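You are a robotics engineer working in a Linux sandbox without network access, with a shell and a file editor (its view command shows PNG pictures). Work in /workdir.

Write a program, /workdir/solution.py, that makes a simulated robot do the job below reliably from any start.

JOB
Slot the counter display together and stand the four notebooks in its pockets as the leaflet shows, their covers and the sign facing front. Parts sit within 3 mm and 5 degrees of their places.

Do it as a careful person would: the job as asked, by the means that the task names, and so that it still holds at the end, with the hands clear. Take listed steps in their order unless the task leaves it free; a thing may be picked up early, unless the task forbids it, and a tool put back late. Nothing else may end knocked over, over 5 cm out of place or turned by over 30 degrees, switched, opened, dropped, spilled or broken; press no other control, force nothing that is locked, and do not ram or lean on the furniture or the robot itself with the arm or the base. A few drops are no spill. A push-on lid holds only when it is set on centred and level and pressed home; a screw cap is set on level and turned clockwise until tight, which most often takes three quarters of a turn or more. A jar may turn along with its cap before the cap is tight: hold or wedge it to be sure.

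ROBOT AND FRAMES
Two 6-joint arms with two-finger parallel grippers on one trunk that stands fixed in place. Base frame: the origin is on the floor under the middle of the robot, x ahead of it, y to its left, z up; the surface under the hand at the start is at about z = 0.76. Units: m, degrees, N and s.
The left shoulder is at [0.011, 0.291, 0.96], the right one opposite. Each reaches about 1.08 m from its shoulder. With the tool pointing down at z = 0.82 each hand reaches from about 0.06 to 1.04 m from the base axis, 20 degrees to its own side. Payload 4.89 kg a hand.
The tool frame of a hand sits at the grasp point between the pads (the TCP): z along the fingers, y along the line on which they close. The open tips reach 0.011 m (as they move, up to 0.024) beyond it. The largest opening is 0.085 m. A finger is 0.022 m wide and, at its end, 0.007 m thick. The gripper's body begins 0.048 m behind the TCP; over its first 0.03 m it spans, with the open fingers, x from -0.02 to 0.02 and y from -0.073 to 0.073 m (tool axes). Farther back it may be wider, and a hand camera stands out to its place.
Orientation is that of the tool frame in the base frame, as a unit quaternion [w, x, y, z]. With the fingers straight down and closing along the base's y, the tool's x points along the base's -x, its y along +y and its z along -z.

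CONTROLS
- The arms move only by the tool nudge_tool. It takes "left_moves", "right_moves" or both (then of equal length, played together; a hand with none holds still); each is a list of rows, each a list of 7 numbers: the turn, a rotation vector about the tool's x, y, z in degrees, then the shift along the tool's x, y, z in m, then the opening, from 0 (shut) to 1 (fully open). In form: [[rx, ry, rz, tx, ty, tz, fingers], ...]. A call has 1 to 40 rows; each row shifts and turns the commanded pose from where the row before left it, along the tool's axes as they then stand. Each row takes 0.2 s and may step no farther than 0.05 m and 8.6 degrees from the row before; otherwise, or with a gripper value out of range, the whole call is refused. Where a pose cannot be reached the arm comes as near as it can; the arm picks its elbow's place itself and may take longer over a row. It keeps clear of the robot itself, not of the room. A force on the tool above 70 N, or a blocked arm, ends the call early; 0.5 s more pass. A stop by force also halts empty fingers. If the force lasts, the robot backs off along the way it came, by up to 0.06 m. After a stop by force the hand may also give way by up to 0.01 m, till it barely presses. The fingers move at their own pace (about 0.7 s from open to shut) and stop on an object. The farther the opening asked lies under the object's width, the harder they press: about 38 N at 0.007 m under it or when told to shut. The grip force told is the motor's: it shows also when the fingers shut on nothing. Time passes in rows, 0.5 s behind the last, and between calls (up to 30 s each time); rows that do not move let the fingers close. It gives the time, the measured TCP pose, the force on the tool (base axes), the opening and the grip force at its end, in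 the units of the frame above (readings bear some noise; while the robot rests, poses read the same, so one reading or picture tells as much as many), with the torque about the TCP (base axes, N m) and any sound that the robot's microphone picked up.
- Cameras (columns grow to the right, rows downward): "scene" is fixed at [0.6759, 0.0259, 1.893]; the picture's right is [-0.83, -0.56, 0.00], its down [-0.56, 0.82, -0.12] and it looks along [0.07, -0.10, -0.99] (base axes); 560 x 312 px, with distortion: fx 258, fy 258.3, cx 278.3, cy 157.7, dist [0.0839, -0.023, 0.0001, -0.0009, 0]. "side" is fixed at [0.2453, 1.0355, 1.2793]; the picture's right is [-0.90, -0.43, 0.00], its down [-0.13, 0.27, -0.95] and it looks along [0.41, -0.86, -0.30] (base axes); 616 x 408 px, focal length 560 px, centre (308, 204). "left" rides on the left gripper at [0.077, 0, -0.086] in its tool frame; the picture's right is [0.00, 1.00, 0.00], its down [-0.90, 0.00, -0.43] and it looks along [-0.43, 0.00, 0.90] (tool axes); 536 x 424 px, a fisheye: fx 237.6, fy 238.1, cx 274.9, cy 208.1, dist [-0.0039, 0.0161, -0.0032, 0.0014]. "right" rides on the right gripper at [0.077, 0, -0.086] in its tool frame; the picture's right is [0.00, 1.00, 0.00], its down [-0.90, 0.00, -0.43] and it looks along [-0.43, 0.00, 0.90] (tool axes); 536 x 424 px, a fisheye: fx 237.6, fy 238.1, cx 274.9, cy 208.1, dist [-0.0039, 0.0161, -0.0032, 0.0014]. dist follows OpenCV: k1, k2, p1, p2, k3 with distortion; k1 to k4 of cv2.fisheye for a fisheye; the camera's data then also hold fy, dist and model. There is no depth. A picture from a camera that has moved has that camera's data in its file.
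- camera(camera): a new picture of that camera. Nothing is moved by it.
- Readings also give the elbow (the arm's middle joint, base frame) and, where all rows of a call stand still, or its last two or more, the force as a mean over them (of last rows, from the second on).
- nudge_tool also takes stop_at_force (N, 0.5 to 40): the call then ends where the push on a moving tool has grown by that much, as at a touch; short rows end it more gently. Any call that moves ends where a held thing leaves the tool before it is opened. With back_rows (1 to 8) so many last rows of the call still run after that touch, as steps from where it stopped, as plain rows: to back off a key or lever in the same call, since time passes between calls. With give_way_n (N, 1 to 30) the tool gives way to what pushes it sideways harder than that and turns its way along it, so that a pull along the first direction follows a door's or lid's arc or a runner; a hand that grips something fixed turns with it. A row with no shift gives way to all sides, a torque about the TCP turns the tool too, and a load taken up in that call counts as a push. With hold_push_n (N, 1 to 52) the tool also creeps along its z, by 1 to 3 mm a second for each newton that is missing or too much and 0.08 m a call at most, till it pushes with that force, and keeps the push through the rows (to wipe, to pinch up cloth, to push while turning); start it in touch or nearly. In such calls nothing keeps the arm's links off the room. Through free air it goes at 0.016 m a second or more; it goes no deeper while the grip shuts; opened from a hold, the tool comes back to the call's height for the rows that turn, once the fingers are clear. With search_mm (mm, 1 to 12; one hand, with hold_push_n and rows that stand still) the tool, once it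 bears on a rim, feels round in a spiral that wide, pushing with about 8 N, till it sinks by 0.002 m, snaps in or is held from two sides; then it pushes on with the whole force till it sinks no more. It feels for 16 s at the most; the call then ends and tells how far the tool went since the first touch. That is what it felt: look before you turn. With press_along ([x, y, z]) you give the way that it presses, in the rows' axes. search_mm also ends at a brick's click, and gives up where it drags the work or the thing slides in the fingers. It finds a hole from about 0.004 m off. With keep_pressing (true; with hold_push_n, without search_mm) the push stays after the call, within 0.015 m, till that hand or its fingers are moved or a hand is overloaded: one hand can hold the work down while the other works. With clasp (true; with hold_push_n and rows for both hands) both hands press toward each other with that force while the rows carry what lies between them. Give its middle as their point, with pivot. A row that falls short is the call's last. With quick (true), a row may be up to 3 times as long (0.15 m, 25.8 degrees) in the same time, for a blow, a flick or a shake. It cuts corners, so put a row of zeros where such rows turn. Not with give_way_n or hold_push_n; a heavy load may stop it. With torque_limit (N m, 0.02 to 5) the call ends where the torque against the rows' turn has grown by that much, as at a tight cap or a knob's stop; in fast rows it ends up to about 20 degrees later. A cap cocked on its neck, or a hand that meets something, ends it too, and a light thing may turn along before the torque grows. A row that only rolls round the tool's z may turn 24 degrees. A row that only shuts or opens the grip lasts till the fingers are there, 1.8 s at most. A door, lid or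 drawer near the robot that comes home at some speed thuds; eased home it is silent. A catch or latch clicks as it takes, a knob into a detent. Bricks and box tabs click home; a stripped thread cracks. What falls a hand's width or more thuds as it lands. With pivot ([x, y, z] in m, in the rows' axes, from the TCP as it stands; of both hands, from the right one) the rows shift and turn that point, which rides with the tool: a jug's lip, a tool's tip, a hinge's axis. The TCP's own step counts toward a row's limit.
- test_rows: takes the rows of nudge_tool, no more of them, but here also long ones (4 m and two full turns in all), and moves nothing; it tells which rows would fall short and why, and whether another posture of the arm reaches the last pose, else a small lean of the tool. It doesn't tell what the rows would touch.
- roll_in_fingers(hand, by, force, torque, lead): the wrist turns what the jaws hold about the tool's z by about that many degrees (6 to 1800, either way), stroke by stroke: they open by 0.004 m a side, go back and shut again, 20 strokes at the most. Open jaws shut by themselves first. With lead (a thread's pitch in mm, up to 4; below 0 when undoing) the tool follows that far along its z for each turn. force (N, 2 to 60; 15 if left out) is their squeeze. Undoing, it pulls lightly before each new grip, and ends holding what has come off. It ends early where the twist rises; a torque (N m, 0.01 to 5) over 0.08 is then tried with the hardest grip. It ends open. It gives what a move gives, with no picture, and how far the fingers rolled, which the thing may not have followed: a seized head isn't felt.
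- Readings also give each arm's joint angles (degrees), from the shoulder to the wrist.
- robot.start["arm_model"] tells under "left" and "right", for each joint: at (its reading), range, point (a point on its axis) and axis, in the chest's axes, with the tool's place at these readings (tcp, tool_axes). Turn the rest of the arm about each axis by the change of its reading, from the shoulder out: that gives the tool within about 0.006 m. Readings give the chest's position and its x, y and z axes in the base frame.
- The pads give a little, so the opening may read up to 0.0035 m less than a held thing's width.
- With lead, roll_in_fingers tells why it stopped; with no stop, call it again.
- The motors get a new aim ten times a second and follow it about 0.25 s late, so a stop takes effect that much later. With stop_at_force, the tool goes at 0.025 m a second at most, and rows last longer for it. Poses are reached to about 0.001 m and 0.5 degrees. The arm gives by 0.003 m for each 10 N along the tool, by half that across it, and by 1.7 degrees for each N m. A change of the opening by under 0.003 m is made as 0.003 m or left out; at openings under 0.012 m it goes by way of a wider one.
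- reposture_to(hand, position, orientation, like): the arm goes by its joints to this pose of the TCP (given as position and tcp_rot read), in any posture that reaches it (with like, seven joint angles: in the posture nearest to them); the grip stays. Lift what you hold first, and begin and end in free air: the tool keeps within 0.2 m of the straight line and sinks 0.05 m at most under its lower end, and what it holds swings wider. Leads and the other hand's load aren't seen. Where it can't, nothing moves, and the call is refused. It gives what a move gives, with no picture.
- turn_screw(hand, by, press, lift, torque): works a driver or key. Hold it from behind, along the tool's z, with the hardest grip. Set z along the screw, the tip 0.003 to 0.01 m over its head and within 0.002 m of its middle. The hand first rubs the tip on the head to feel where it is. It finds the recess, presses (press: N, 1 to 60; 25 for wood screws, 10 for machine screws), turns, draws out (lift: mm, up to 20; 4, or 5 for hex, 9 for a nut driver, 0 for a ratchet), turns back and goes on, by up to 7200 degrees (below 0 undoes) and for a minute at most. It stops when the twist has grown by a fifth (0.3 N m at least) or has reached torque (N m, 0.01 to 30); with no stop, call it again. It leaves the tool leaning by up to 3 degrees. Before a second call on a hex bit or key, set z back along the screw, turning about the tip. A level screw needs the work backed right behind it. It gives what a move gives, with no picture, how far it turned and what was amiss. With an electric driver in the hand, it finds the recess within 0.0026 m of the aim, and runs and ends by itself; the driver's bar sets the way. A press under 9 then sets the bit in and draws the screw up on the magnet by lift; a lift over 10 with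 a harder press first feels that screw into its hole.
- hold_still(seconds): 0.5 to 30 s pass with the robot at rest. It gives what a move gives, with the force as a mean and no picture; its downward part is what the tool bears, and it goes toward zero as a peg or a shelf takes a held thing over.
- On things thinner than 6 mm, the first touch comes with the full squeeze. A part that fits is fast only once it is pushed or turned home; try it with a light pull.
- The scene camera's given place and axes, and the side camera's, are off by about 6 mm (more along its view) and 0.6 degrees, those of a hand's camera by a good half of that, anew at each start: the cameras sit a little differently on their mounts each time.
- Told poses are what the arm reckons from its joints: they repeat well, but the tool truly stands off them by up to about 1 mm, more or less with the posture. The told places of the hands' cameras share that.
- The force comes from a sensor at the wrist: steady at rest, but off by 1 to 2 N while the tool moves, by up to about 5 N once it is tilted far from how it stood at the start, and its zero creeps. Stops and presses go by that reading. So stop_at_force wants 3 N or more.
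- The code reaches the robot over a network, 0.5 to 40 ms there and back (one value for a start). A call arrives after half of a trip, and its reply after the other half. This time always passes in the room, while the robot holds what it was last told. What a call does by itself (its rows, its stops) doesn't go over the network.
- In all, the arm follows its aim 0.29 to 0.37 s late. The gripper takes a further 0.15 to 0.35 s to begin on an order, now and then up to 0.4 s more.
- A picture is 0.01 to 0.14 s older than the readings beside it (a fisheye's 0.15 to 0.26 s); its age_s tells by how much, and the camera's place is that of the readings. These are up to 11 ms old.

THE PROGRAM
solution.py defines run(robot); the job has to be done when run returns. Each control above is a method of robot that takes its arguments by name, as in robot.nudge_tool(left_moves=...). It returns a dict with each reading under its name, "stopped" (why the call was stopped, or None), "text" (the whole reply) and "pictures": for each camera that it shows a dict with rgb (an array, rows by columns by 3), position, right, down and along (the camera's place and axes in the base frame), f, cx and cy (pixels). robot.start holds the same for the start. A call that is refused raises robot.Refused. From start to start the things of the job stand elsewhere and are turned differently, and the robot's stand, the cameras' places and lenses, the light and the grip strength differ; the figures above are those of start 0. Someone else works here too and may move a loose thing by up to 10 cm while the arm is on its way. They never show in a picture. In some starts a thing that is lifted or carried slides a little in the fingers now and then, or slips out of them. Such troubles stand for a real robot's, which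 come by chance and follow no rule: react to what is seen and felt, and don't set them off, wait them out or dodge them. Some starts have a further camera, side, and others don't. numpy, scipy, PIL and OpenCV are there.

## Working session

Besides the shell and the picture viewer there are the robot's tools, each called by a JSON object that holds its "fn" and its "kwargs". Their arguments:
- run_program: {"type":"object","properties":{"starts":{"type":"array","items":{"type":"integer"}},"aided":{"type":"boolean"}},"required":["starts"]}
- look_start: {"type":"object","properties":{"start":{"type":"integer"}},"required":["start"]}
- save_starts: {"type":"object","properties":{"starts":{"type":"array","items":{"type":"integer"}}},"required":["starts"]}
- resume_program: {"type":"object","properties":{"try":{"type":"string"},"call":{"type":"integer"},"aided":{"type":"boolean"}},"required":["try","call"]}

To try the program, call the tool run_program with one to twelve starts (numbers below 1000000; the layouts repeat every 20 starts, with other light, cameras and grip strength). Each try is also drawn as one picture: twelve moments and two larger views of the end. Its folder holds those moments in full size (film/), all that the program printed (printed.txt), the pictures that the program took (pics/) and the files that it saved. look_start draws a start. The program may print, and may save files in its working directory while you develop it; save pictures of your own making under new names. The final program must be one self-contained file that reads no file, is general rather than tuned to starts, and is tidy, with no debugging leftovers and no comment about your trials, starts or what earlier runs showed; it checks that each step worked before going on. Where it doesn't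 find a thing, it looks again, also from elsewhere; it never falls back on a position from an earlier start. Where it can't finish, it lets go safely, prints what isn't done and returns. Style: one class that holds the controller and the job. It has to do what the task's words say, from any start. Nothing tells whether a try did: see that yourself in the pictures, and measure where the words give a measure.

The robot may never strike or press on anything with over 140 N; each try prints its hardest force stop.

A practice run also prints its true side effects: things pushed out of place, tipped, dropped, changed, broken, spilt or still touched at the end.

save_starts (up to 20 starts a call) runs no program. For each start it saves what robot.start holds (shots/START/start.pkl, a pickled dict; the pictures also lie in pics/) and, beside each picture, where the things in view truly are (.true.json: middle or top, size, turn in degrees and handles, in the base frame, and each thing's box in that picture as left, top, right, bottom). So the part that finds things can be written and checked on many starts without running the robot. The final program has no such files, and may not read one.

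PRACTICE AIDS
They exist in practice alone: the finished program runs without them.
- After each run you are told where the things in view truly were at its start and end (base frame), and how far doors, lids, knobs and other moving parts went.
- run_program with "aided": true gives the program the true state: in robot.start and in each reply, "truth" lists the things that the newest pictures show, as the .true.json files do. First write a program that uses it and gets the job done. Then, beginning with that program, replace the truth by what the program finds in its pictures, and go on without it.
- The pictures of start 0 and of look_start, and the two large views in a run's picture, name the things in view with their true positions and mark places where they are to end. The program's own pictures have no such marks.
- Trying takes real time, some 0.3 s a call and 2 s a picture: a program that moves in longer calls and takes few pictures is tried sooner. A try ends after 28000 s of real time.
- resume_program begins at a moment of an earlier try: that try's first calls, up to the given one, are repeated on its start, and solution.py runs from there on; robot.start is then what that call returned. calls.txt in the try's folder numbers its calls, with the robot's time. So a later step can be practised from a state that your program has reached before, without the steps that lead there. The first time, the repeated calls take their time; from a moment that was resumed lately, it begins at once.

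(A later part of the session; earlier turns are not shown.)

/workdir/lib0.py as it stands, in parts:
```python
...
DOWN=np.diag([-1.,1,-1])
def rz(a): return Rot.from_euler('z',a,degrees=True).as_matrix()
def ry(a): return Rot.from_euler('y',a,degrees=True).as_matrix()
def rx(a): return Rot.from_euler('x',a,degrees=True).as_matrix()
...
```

View /workdir/v/a.png

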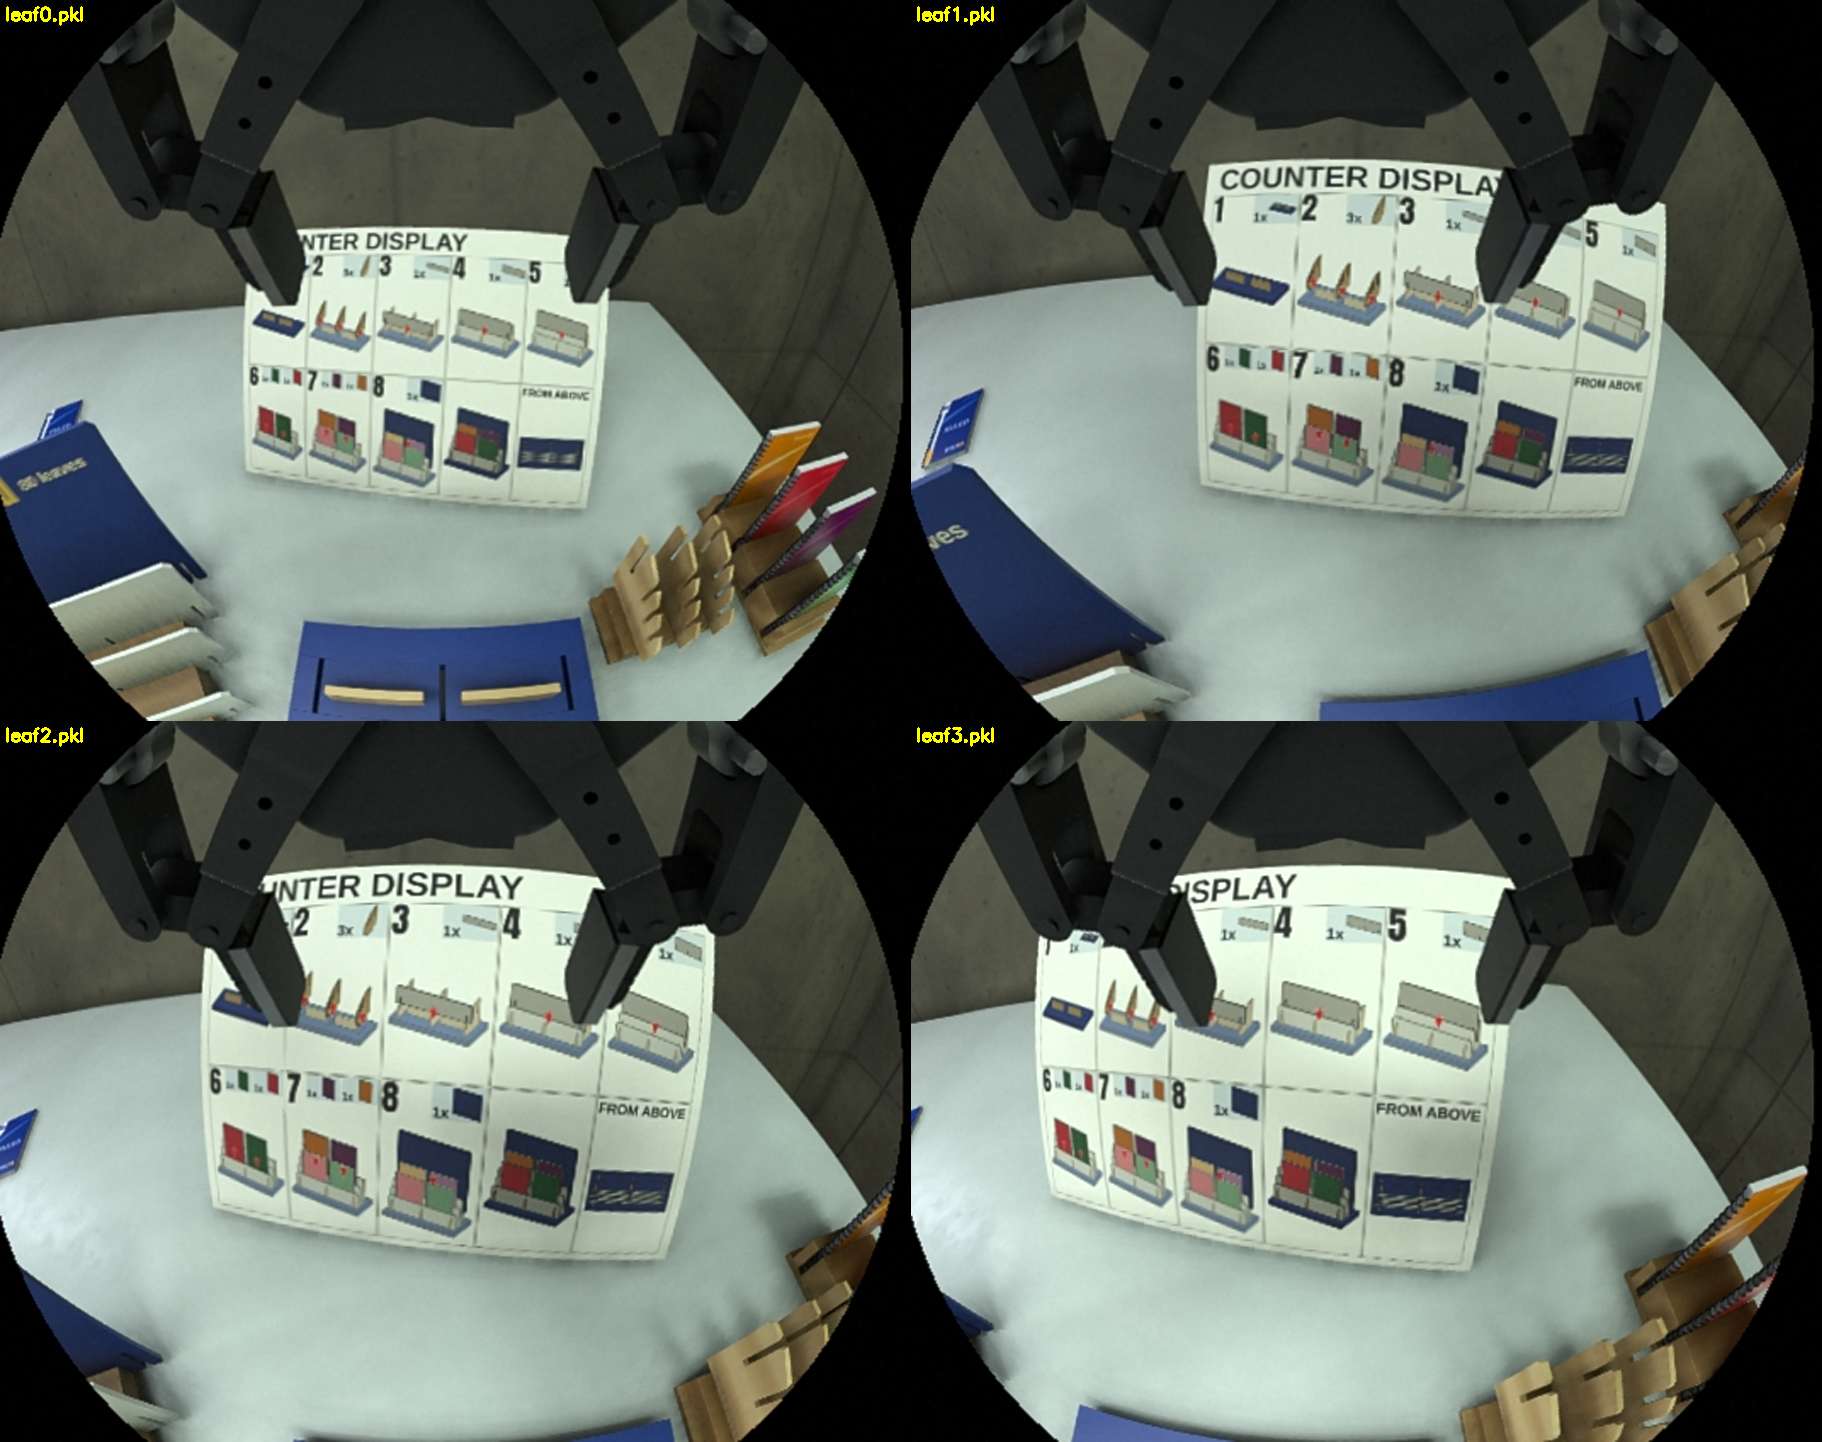

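View /workdir/v/b.png

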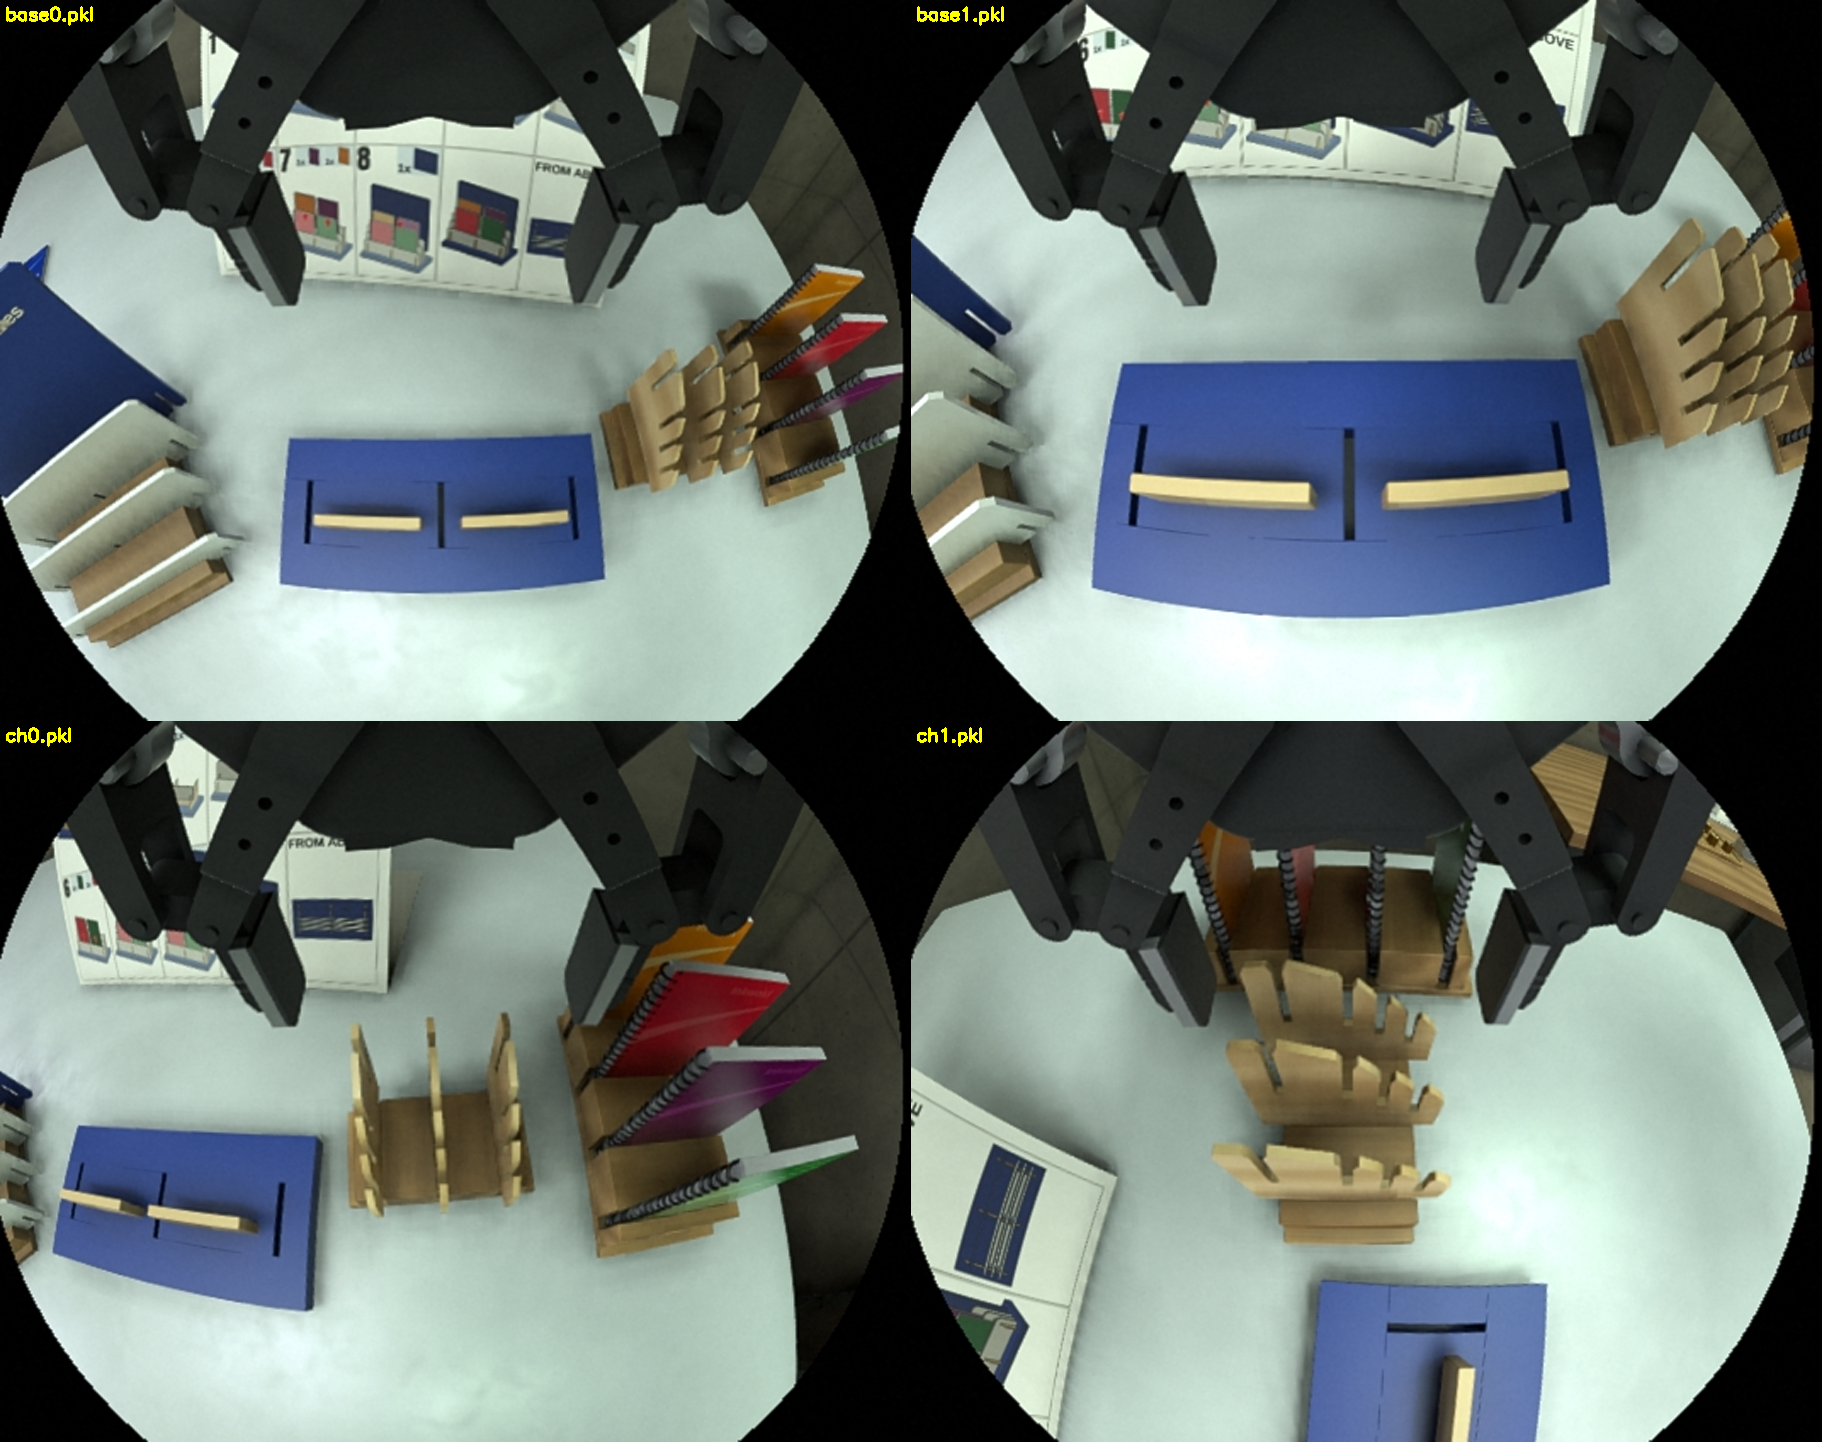

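```bash
cd /workdir; cat > vis0.py <<'EOF'
import numpy as np, cv2, pickle, json, glob
from scipy.spatial.transform import Rotation as Rot
def load(f): return pickle.load(open(f,'rb'))
def camR(p): return np.array([p['right'],p['down'],p['along']]).T
def project(p,X,R=None,t=None):
    R=camR(p) if R is None else R; t=p['position'] if t is None else t
    c=(np.asarray(X)-t)@R
    fy=p.get('fy',p['f']); d=p.get('dist')
    if p.get('model')=='fisheye':
        r=np.hypot(c[...,0],c[...,1])+1e-12; th=np.arctan2(r,c[...,2]); t2=th*th
        s=th*(1+t2*(d[0]+t2*(d[1]+t2*(d[2]+t2*d[3]))))/r
        x,y=c[...,0]*s,c[...,1]*s
    else:
        x,y=c[...,0]/c[...,2],c[...,1]/c[...,2]
        if d is not None:
            r2=x*x+y*y; k=1+r2*(d[0]+r2*(d[1]+r2*d[4]))
            x,y=x*k+2*d[2]*x*y+d[3]*(r2+2*x*x),y*k+d[2]*(r2+2*y*y)+2*d[3]*x*y
    return np.stack([p['f']*x+p['cx'],fy*y+p['cy']],-1)
def rectify(p,o,u,v,ur,vr,res,R=None,t=None,interp=cv2.INTER_CUBIC):
    U,V=np.meshgrid(np.arange(ur[0],ur[1],np.sign(ur[1]-ur[0])*res),np.arange(vr[0],vr[1],np.sign(vr[1]-vr[0])*res))
    X=np.array(o)+U[...,None]*np.array(u)+V[...,None]*np.array(v)
    m=project(p,X,R,t).astype(np.float32)
    return cv2.remap(np.ascontiguousarray(p['rgb']),m[...,0],m[...,1],interp)
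def truth(i):
    T={}
    for f in glob.glob(f'/workdir/shots/{i}/pics/*.true.json'):
        for t in json.load(open(f))['things']: T[(t['name'],tuple(t['centre']))]=t
    return list(T.values())
EOF
python3 -c "
from vis0 import *
ims=[]
for i in range(20):
    d=load(f'shots/{i}/start.pkl'); p=d['pictures']['scene']
    im=rectify(p,[0,0,0.78],[0,1,0],[1,0,0],(0.7,-0.7),(1.2,0.3),0.004)
    f=im.astype(float)
    m=((f[...,2]>f[...,0]*1.4+5)&(f[...,2]>f[...,1]*1.25)).astype(np.uint8)
    n,l,st,c=cv2.connectedComponentsWithStats(m)
    print(i,[(round(1.2-cc[1]*.004,3),round(0.7-cc[0]*.004,3),int(s[4])) for s,cc in zip(st[1:],c[1:]) if s[4]>900 and abs(0.7-cc[0]*.004)<0.2],[t['centre'] for t in truth(i) if 'base' in t['name']], d['arm_model']['left']['point'][0], d['chest position'])
    cv2.putText(im,str(i),(5,20),0,0.7,(255,255,0),2)
    ims.append(im[:,:,::-1])
cv2.imwrite('v/a.png',np.vstack([np.hstack(ims[r*4:r*4+4]) for r in range(5)]))
"
```

```text
0 [(np.float64(0.851), np.float64(-0.082), 1641)] [] [0.06, 0.42, 0.0] [0.0002, 0.0002, 0.9598]
1 [(np.float64(0.744), np.float64(-0.028), 1546)] [[0.75, -0.03, 0.785]] [0.06, 0.42, 0.0] [0.0001, 0.0001, 0.9599]
2 [(np.float64(0.824), np.float64(-0.073), 1638)] [] [0.06, 0.42, 0.0] [0.0, 0.0001, 0.9599]
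3 [(np.float64(0.749), np.float64(0.024), 1693)] [[0.75, 0.02, 0.785]] [0.06, 0.42, 0.0] [0.0001, -0.0, 0.9599]
4 [(np.float64(0.797), np.float64(0.072), 1563)] [[0.8, 0.07, 0.785]] [0.06, 0.42, 0.0] [-0.0002, 0.0, 0.9599]
5 [(np.float64(0.791), np.float64(-0.028), 1640)] [[0.8, -0.03, 0.785]] [0.06, 0.42, 0.0] [0.0, 0.0, 0.9601]
6 [(np.float64(0.748), np.float64(0.013), 1583)] [[0.75, 0.02, 0.785]] [0.06, 0.42, 0.0] [-0.0, -0.0001, 0.9601]
7 [(np.float64(0.702), np.float64(0.117), 1681)] [[0.7, 0.12, 0.785]] [0.06, 0.42, 0.0] [0.0, -0.0001, 0.96]
8 [(np.float64(0.875), np.float64(0.115), 1631)] [[0.85, 0.12, 0.785]] [0.06, 0.42, 0.0] [-0.0002, -0.0001, 0.96]
9 [(np.float64(0.757), np.float64(-0.038), 1747)] [] [0.06, 0.42, 0.0] [-0.0, 0.0001, 0.9601]
10 [(np.float64(0.784), np.float64(0.03), 1535)] [] [0.06, 0.42, 0.0] [-0.0001, -0.0001, 0.9599]
11 [(np.float64(0.757), np.float64(-0.03), 1696)] [[0.75, -0.03, 0.785]] [0.06, 0.42, 0.0] [0.0, -0.0001, 0.9599]
12 [(np.float64(0.764), np.float64(0.056), 1570)] [] [0.06, 0.42, 0.0] [-0.0002, 0.0, 0.9601]
13 [(np.float64(0.706), np.float64(0.111), 1436)] [[0.7, 0.12, 0.785]] [0.06, 0.42, 0.0] [0.0001, -0.0, 0.9599]
14 [(np.float64(0.753), np.float64(0.015), 1619)] [[0.75, 0.02, 0.785]] [0.06, 0.42, 0.0] [-0.0, 0.0, 0.9601]
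15 [(np.float64(0.743), np.float64(0.012), 1678)] [[0.75, 0.02, 0.785]] [0.06, 0.42, 0.0] [-0.0001, 0.0002, 0.9599]
16 [(np.float64(0.854), np.float64(0.072), 1718)] [[0.85, 0.07, 0.785]] [0.06, 0.42, 0.0] [0.0001, -0.0002, 0.9598]
17 [(np.float64(0.693), np.float64(0.12), 1794)] [[0.7, 0.12, 0.785]] [0.06, 0.42, 0.0] [0.0001, -0.0, 0.9601]
18 [(np.float64(0.818), np.float64(0.005), 1591)] [[0.8, 0.02, 0.785]] [0.06, 0.42, 0.0] [0.0002, -0.0001, 0.9599]
19 [(np.float64(0.806), np.float64(-0.024), 1689)] [[0.8, -0.03, 0.785]] [0.06, 0.42, 0.0] [-0.0001, 0.0001, 0.96]
```

View /workdir/v/a.png

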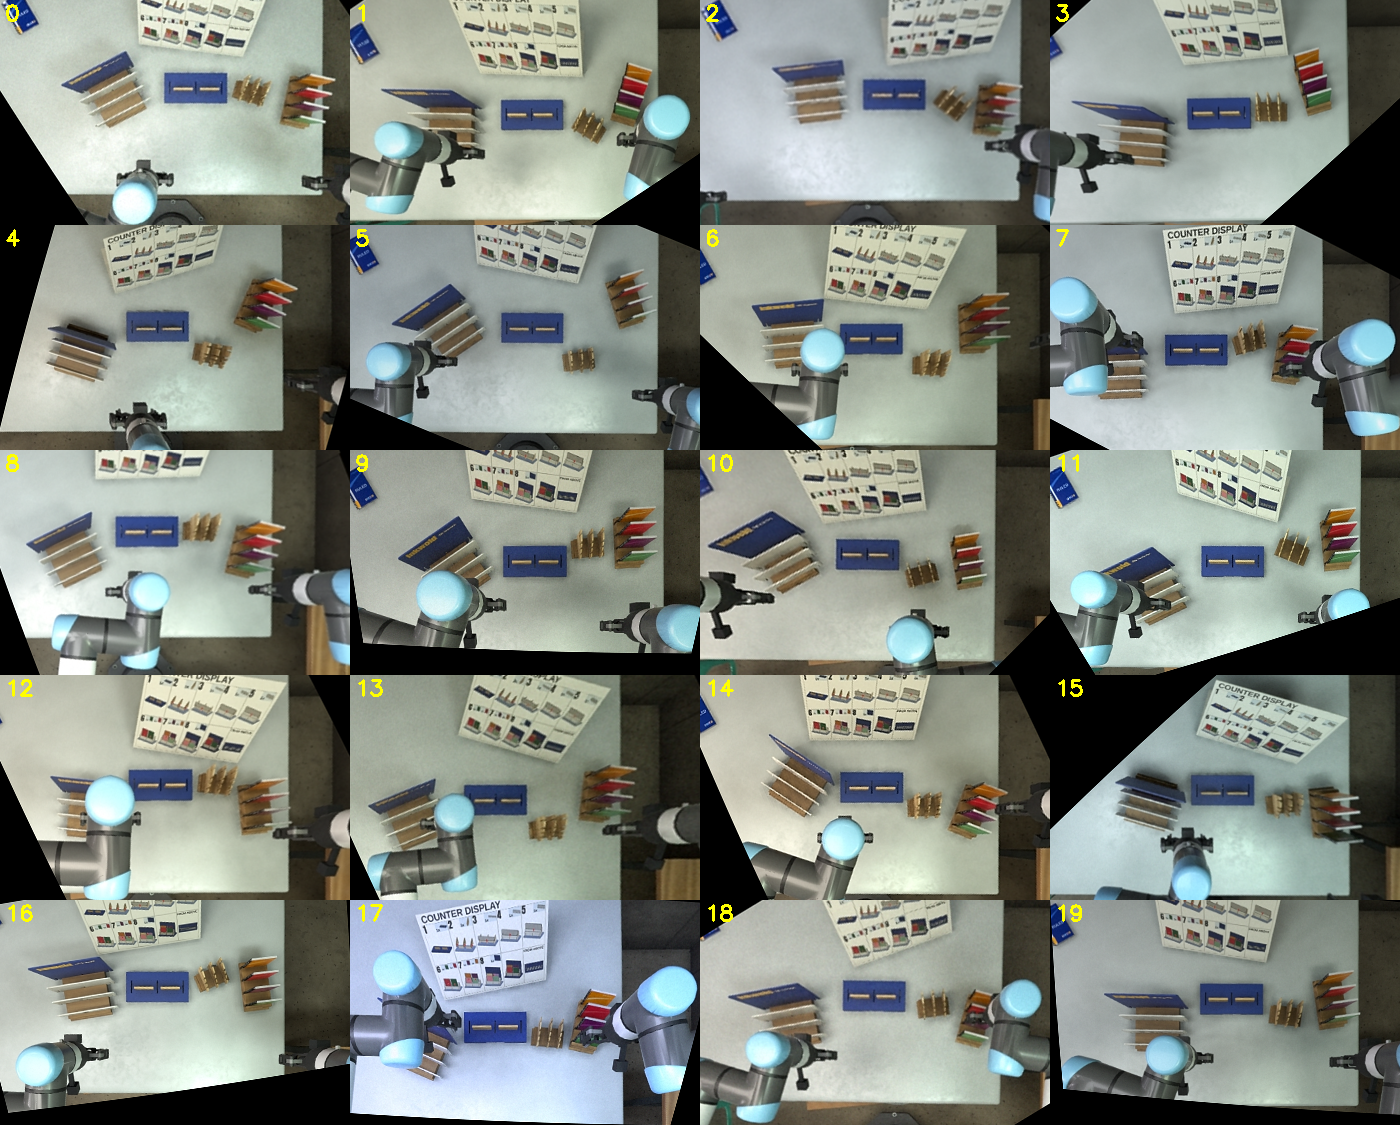

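```bash
cd /workdir; cat > kin0.py <<'EOF'
import numpy as np
from scipy.spatial.transform import Rotation as Rot
class Arm:
    def __init__(s,m,chest):
        k=[i for i in range(7) if np.linalg.norm(m['axis'][i])>0.5]
        s.k=k; s.at=np.radians(np.array(m['at'])[k]); s.rng=np.radians(np.array(m['range'])[k])
        s.pt=np.array(m['point'])[k]+chest; s.ax=np.array(m['axis'])[k]; s.ax/=np.linalg.norm(s.ax,axis=1)[:,None]
        s.p=np.array(m['tcp'])+chest; s.R=np.array(m['tool_axes']).T
    def fk(s,q):
        R=np.eye(3);t=np.zeros(3);P=[];A=[]
        for i in range(6):
            P.append(R@s.pt[i]+t);A.append(R@s.ax[i])
            Q=Rot.from_rotvec(s.ax[i]*(q[i]-s.at[i])).as_matrix()
            t=t+R@(s.pt[i]-Q@s.pt[i]);R=R@Q
        return R@s.p+t,R@s.R,np.array(P),np.array(A)
    def ik(s,p,R,q=None):
        q=s.at.copy() if q is None else q.copy()
        for it in range(60):
            p0,R0,P,A=s.fk(q)
            e=np.r_[p-p0,0.3*Rot.from_matrix(R@R0.T).as_rotvec()]
            if np.linalg.norm(e)<2e-4: return q
            J=np.vstack([np.cross(A,p0-P).T,0.3*A.T])
            d=J.T@np.linalg.solve(J@J.T+1e-4*np.eye(6),e)
            q=np.clip(q+d*min(1,0.4/np.abs(d).max()),s.rng[:,0],s.rng[:,1])
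        return None
EOF
python3 -c "
from vis0 import *; from kin0 import *; from lib0 import *
d=load('shots/0/start.pkl'); A={h:Arm(d['arm_model'][h],np.array(d['chest position'])) for h in ('left','right')}
def show(name,h,p,Rs):
    out=''
    for k,R in Rs:
        q=A[h].ik(np.array(p),R)
        out+=' | %s: %s'%(k,'--' if q is None else 'el%d w%d,%d,%d'%tuple(np.degrees(q[2:])))
    print(name,h,p,out)
show('cheek far','right',[0.865,0.22,0.87],[(t,ry(-t)@DOWN) for t in (0,20,30,45,60)])
show('cheek mid','right',[0.865,0.12,0.87],[(t,ry(-t)@DOWN) for t in (0,20,30,45,60)])
show('cheek pick','left',[0.865,-0.05,0.89],[(t,ry(-t)@DOWN) for t in (0,20,30,45,60)])
show('cheek far','right',[0.865,0.17,0.87],[(t,ry(-t)@DOWN) for t in (0,20,30,45,60)])
show('cheek pick','left',[0.885,-0.11,0.89],[(t,rz(23)@ry(-t)@DOWN) for t in (0,20,30,45,60)])
for s in (90,-90):
  print(s)
  show('sign','left',[0.89,-0.08,1.04],[(t,rx(-t)@rz(s)@DOWN) for t in (0,20,30,45,60)])
  show('sign','left',[0.89,-0.0,1.04],[(t,rx(-t)@rz(s)@DOWN) for t in (0,20,30,45,60)])
  show('tall','left',[0.86,-0.08,0.94],[(t,rx(-t)@rz(s)@DOWN) for t in (0,20,30,45,60)])
  show('tall','left',[0.86,-0.03,0.94],[(t,rx(-t)@rz(s)@DOWN) for t in (0,20,30,45,60)])
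  show('nb','right',[0.845,0.17,1.02],[(t,rx(t)@rz(s)@DOWN) for t in (0,20,30,45,60,90)])
  show('nb','right',[0.845,0.14,1.02],[(t,rx(t)@rz(s)@DOWN) for t in (0,20,30,45,60,90)])
  show('nbpick','right',[0.98,-0.38,0.94],[(t,rz(18)@rx(t)@rz(s)@DOWN) for t in (-60,-45,-30,0,20,30,45,60,90)])
"
```

```text
cheek far right [0.865, 0.22, 0.87]  | 0: -- | 20: -- | 30: -- | 45: el12 w133,115,27 | 60: el19 w157,122,21
cheek mid right [0.865, 0.12, 0.87]  | 0: -- | 20: el20 w111,99,26 | 30: el36 w130,104,26 | 45: el48 w154,111,23 | 60: el51 w176,117,17
cheek pick left [0.865, -0.05, 0.89]  | 0: -- | 20: el40 w120,98,22 | 30: el51 w137,102,22 | 45: el61 w160,108,19 | 60: el64 w182,114,14
cheek far right [0.865, 0.17, 0.87]  | 0: -- | 20: -- | 30: el18 w120,105,28 | 45: el35 w146,113,25 | 60: el38 w168,120,19
cheek pick left [0.885, -0.11, 0.89]  | 0: -- | 20: -- | 30: -- | 45: el23 w127,125,46 | 60: el26 w147,137,39
90
sign left [0.89, -0.08, 1.04]  | 0: -- | 20: -- | 30: -- | 45: -- | 60: el28 w109,31,110
sign left [0.89, -0.0, 1.04]  | 0: -- | 20: -- | 30: -- | 45: el27 w94,45,100 | 60: el39 w105,30,100
tall left [0.86, -0.08, 0.94]  | 0: -- | 20: el4 w85,71,110 | 30: el26 w100,61,109 | 45: el40 w114,46,108 | 60: el47 w127,31,111
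tall left [0.86, -0.03, 0.94]  | 0: -- | 20: el26 w95,70,106 | 30: el36 w103,60,105 | 45: el46 w114,45,104 | 60: el53 w124,30,104
nb right [0.845, 0.17, 1.02]  | 0: -- | 20: -- | 30: -- | 45: el15 w102,48,-63 | 60: el32 w123,34,-58 | 90: --
nb right [0.845, 0.14, 1.02]  | 0: -- | 20: -- | 30: -- | 45: el26 w105,47,-65 | 60: el38 w124,33,-61 | 90: --
nbpick right [0.98, -0.38, 0.94]  | -60: el31 w119,148,-111 | -45: el27 w108,133,-108 | -30: el18 w96,118,-109 | 0: -- | 20: -- | 30: -- | 45: -- | 60: -- | 90: --
-90
sign left [0.89, -0.08, 1.04]  | 0: -- | 20: -- | 30: -- | 45: -- | 60: el28 w109,31,-69
sign left [0.89, -0.0, 1.04]  | 0: -- | 20: -- | 30: -- | 45: el27 w94,45,-79 | 60: el39 w105,30,-79
tall left [0.86, -0.08, 0.94]  | 0: -- | 20: el4 w85,71,-69 | 30: el26 w100,61,-70 | 45: el40 w114,46,-71 | 60: el47 w127,31,-68
tall left [0.86, -0.03, 0.94]  | 0: -- | 20: el26 w95,70,-73 | 30: el36 w103,60,-74 | 45: el46 w114,45,-75 | 60: el53 w124,30,-75
nb right [0.845, 0.17, 1.02]  | 0: -- | 20: -- | 30: -- | 45: el15 w102,48,116 | 60: el32 w123,34,121 | 90: --
nb right [0.845, 0.14, 1.02]  | 0: -- | 20: -- | 30: -- | 45: el26 w105,47,114 | 60: el38 w124,33,118 | 90: --
nbpick right [0.98, -0.38, 0.94]  | -60: el31 w119,148,68 | -45: el27 w108,133,71 | -30: el18 w96,118,70 | 0: -- | 20: -- | 30: -- | 45: -- | 60: -- | 90: --
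```

```bash
cd /workdir; cat > lib0.py <<'EOF'
import numpy as np, pickle, json
from scipy.spatial.transform import Rotation as Rot
def quat_R(q): return Rot.from_quat([q[1],q[2],q[3],q[0]]).as_matrix()
DOWN=np.diag([-1.,1,-1])
def rz(a): return Rot.from_euler('z',a,degrees=True).as_matrix()
def ry(a): return Rot.from_euler('y',a,degrees=True).as_matrix()
def rx(a): return Rot.from_euler('x',a,degrees=True).as_matrix()
CAM=np.array([0.077,0,-0.086]); AL=np.array([-0.4307,0,0.9025])
class B:
    def __init__(s,robot):
        s.r=robot; s.last=robot.start; s.grip={h:s.last[h+'_finger_gap']/0.0853 for h in('left','right')}; s.n=0
        s.cmd={h:s.pose(h) for h in s.grip}
    def pose(s,h): return np.array(s.last[h+'_position']),quat_R(s.last[h+'_tcp_rot'])
    def rows(s,h,p,R,g=None,step=0.04,ang=7,still=0):
        p0,R0=s.cmd[h]
        if g is not None: s.grip[h]=g
        s.grip[h]=min(1,s.grip[h])
        rv=Rot.from_matrix(R0.T@R).as_rotvec()
        n=int(max(1,np.ceil(np.linalg.norm(p-p0)/step),np.ceil(np.degrees(np.linalg.norm(rv))/ang)))
        out=[];Rc=R0
        for i in range(n):
            out.append([*np.degrees(rv/n),*(Rc.T@(p-p0)/n),s.grip[h]])
            Rc=Rc@Rot.from_rotvec(rv/n).as_matrix()
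        out+=[[0]*6+[s.grip[h]]]*still
        return [[float(v) for v in r] for r in out]
    def rep(s,h,tag):
        p,R=s.cmd[h];p1,R1=s.pose(h)
        print(tag,h,np.round(p,4),'err',np.round((p1-p)*1000,1),np.round(np.degrees(Rot.from_matrix(R1@R.T).as_rotvec()),2),s.last['stopped'],'F',s.last[h+'_ft_force'],'T',s.last[h+'_wrist_torque'],'gap',s.last[h+'_finger_gap'],s.last[h+'_grasp_force'],[l for l in s.last['text'].split('\n') if not l.startswith(('left','right','chest','time','truth'))])
    def go(s,h,p,R=None,g=None,step=0.04,ang=7,still=3,**kw):
        p=np.array(p,float); R=s.cmd[h][1] if R is None else R
        rows=s.rows(h,p,R,g,step,ang,still)
        for i in range(0,len(rows),40):
            s.last=s.r.nudge_tool(**{h+'_moves':rows[i:i+40]},**kw)
            if s.last['stopped']: break
        s.cmd[h]=(p,R)
        s.rep(h,'go')
        if s.last['stopped']: s.cmd[h]=s.pose(h)
        return s.last
    def by(s,h,d,**kw): return s.go(h,s.cmd[h][0]+np.array(d),**kw)
    def pic(s,h,name):
        r=s.r.camera(camera=h)
        d=dict(r['pictures'][h]); d['tcp']={k:s.pose(k) for k in s.grip}; d['cmd']=dict(s.cmd); d['truth']=r.get('truth'); d['gap']=s.last.get(h+'_finger_gap'); d['hand']=h
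        pickle.dump(d,open(f'{name}.pkl','wb'))
        return d
    def view(s,h,target,dist,R,name=None):
        s.go(h,np.array(target)-R@(CAM+AL*dist),R)
        if name: return s.pic(h,name)
EOF
cat lib0.py > solution.py
cat >> solution.py <<'EOF'
def run(robot):
    b=B(robot)
    C=np.array([0.75,-0.03,0.78])
    b.go('left',[0.5,0.45,1.15],DOWN)
    robot.hold_still(seconds=1)
    k=0
    for h,sg in (('right',1),('left',-1)):
        for R,dist,off in [(DOWN,0.25,0),(ry(20)@DOWN,0.2,0),(ry(-25)@DOWN,0.2,0),(rx(25*sg)@DOWN,0.22,0),(rx(-20*sg)@DOWN,0.24,0),(rz(50)@DOWN,0.22,0),(rz(90)@DOWN,0.22,0),(rz(40)@DOWN,0.2,0.05),(DOWN,0.2,-0.05),(rz(-50)@DOWN,0.22,0),(rz(-90)@DOWN,0.22,0),(DOWN,0.35,0)]:
            b.view(h,C+[0,off,0],dist,R,f'cal_{h}_{k:02d}'); k+=1
        b.go(h,[0.5,-0.35*sg,1.15],DOWN)
    # cheek
    R=rz(5)@DOWN; c=np.array([0.8,-0.2,0.864])+rz(5)@[0.015,0,0]
    b.go('right',c+[0,0,0.06],R,g=0.25)
    b.go('right',c+[0,0,-0.003],step=0.02)
    b.pic('right','ch_open')
    b.by('right',[0,0,0],g=0)
    b.pic('right','ch_grip')
    b.by('right',[0,0,0.1],step=0.02)
    b.pic('right','ch_up')
    b.go('right',[0.55,-0.1,1.0],rx(45)@DOWN)
    p,R=b.cmd['right']
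    b.view('left',p+R@[0,0,0.05],0.25,rx(-45)@ry(20)@DOWN,'ch_face0')
    b.view('left',p+R@[0,0,0.05],0.17,rx(-45)@ry(25)@DOWN,'ch_face1')
    b.view('left',p+R@[0,0,0.06],0.16,rx(-45)@ry(10)@DOWN,'ch_face2')
    b.go('left',[0.5,0.35,1.15],DOWN)
    b.go('right',c+[0,0,0.1],rz(5)@DOWN)
    b.go('right',c+[0,0,-0.003],step=0.02,stop_at_force=10)
    b.by('right',[0,0,0],g=0.25)
    b.by('right',[0,0,0.15])
    b.go('right',[0.5,-0.35,1.15],DOWN)
    for nm,c in (('low',[0.657,0.229,0.823]),('med',[0.698,0.257,0.848]),('tall',[0.739,0.285,0.873]),('sign',[0.781,0.314,0.993])):
        c=np.array(c); R=rz(34-90)@DOWN
        b.go('left',[c[0],c[1],1.1],R,g=0.25)
        b.go('left',c+[0,0,0.04])
        b.go('left',c+[0,0,0.0],step=0.02)
        b.pic('left',nm+'_open')
        b.by('left',[0,0,0],g=0)
        b.by('left',[0,0,0.08],step=0.02)
        b.pic('left',nm+'_up')
        b.go('left',[0.55,0.15,1.1])
        b.go('left',[0.5,0.1,1.1],rx(-45)@DOWN)
        p,R2=b.cmd['left']; hh=c[2]-0.768
        b.view('right',p+R2@[0,0,hh/2],0.28,rx(45)@ry(20)@DOWN,nm+'_face0')
        b.view('right',p+R2@[0.08,0,hh-0.03],0.17,rx(45)@ry(20)@DOWN,nm+'_face1')
        b.view('right',p+R2@[-0.08,0,hh-0.03],0.17,rx(45)@ry(20)@DOWN,nm+'_face2')
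        b.go('right',[0.5,-0.35,1.15],DOWN)
        b.go('left',[0.55,0.15,1.1],R)
        b.go('left',c+[0,0,0.08])
        b.go('left',c,step=0.02,stop_at_force=10)
        b.by('left',[0,0,0],g=0.25)
        b.go('left',[c[0],c[1],1.1])
EOF
```

```text
(no output)
```

{"fn": "run_program", "kwargs": {"starts": [9], "aided": true}}

```text
start 9: the program ran to its end; ended at 280 s after 156 calls; force stops 0; side effects: none; picture: runs/004_start9/film.png
truly, at the start (base frame, m): plywood cheek middle [0.8, -0.2, 0.816], turned -85.0 degrees; plywood cheek middle [0.803, -0.239, 0.816], turned -85.0 degrees; plywood cheek middle [0.806, -0.279, 0.816], turned -85.0 degrees; low cross panel middle [0.657, 0.229, 0.795], turned -56.0 degrees; medium cross panel middle [0.698, 0.257, 0.808], turned -56.0 degrees; tall cross panel middle [0.739, 0.285, 0.82], turned -56.0 degrees; display sign middle [0.778, 0.312, 0.881], turned -56.0 degrees; green display notebook middle [0.749, -0.399, 0.841], turned -88.0 degrees; purple display notebook middle [0.799, -0.397, 0.841], turned -88.0 degrees; red display notebook middle [0.848, -0.395, 0.841], turned -88.0 degrees; orange display notebook middle [0.898, -0.393, 0.841], turned -88.0 degrees; panel holder middle [0.719, 0.271, 0.775], turned -56.0 degrees
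truly, at the end (base frame, m): plywood cheek middle [0.8, -0.2, 0.816], turned -85.0 degrees; plywood cheek middle [0.803, -0.24, 0.816], turned -85.0 degrees; plywood cheek middle [0.806, -0.28, 0.816], turned -85.0 degrees; low cross panel middle [0.661, 0.235, 0.795], turned -57.0 degrees; medium cross panel middle [0.703, 0.26, 0.808], turned -57.0 degrees; tall cross panel middle [0.718, 0.272, 0.828], turned -57.0 degrees; display sign middle [0.783, 0.315, 0.88], turned -57.0 degrees; green display notebook middle [0.749, -0.399, 0.841], turned -88.0 degrees; purple display notebook middle [0.799, -0.397, 0.841], turned -88.0 degrees; red display notebook middle [0.848, -0.395, 0.841], turned -88.0 degrees; orange display notebook middle [0.898, -0.393, 0.841], turned -88.0 degrees; panel holder middle [0.724, 0.276, 0.775], turned -57.0 degrees
.0 []
go left [0.781 0.314 1.033] err [1.  0.6 0.1] [0.06 0.36 0.05] None F [0.1, 0.0, -0.1] T [0.0, 0.01, 0.03] gap 0.0209 0.0 []
go left [0.781 0.314 0.993] err [1.5 1.  6.3] [-0.1   0.05 -0.05] None F [1.0, 2.5, 13.7] T [-0.12, 0.12, 0.0] gap 0.0276 13.2 []
go left [0.781 0.314 0.993] err [1.6 1.  6.4] [-0.1   0.05 -0.31] stopped in row 1 (left hand): the held thing left the tool; the commanded pose is now the measured one F [0.4, 0.1, 0.9] T [-0.04, 0.07, 0.02] gap 0.0276 27.0 ['stopped in row 1 (left hand): the held thing left the tool; the commanded pose is now the measured one']
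go left [0.7826 0.315  1.0794] err [ 0.3  0.  -0.5] [0. 0. 0.] None F [0.4, 0.0, -0.4] T [0.01, 0.05, 0.0] gap 0.0276 26.7 []
go left [0.55 0.15 1.1 ] err [ 0.4  0.5 -0.1] [0. 0. 0.] None F [0.5, 0.4, -0.1] T [-0.04, 0.08, 0.01] gap 0.0276 27.0 []
go left [0.5 0.1 1.1] err [0.4 0.3 0.1] [-0.03  0.11 -0.04] None F [-0.4, -0.2, -1.3] T [-0.09, -0.04, 0.03] gap 0.0276 28.0 []
go right [ 0.516  -0.1009  1.1418] err [0.8 1.6 0.2] [ 0.34  0.06 -0.22] None F [-3.6, 0.9, -0.7] T [-0.01, -0.33, -0.34] gap 0.0209 0.0 []
go right [ 0.4466 -0.0818  1.006 ] err [0.7 2.2 0.5] [ 0.34  0.06 -0.22] None F [-4.0, 0.6, -0.4] T [-0.02, -0.38, -0.36] gap 0.0209 0.0 []
go right [ 0.6066 -0.0818  1.006 ] err [ 0.6  2.5 -0. ] [ 0.34  0.06 -0.22] None F [-3.6, 0.6, 0.0] T [-0.03, -0.36, -0.35] gap 0.0209 0.0 []
go right [ 0.5  -0.35  1.15] err [ 0.9  1.8 -1.5] [ 0.23  0.   -0.46] None F [-0.6, 0.6, 0.2] T [-0.07, -0.07, -0.03] gap 0.0209 0.0 []
go left [0.55 0.15 1.1 ] err [ 1.   0.  -0.2] [-0.05 -0.1  -0.05] None F [0.1, 0.2, 0.0] T [-0.04, -0.01, 0.01] gap 0.0276 27.5 []
go left [0.781 0.314 1.073] err [ 0.7  0.5 -1.4] [-0.05 -0.1  -0.05] None F [0.1, 0.3, -0.1] T [-0.06, 0.01, 0.02] gap 0.0276 26.9 []
go left [0.781 0.314 0.993] err [0.9 0.4 6.7] [ 0.    0.   -0.05] stopped in row 5 (left hand): the force on the tool changed by as much as was asked; the commanded pose now lies on the row's line, as far along as the tool got F [0.2, -0.5, 1.3] T [0.02, 0.03, 0.03] gap 0.0276 27.3 ["stopped in row 5 (left hand): the force on the tool changed by as much as was asked; the commanded pose now lies on the row's line, as far along as the tool got"]
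go left [0.7819 0.3144 0.9997] err [ 0.  -0.1  0.7] [-0.1   0.05  0.  ] None F [-0.2, -0.3, 2.4] T [0.02, -0.01, 0.0] gap 0.0271 10.3 []
go left [0.781 0.314 1.1  ] err [-0.1  0.3 -0.3] [0. 0. 0.] None F [0.2, -0.1, 0.0] T [0.02, 0.03, 0.01] gap 0.0209 0.1 []
```

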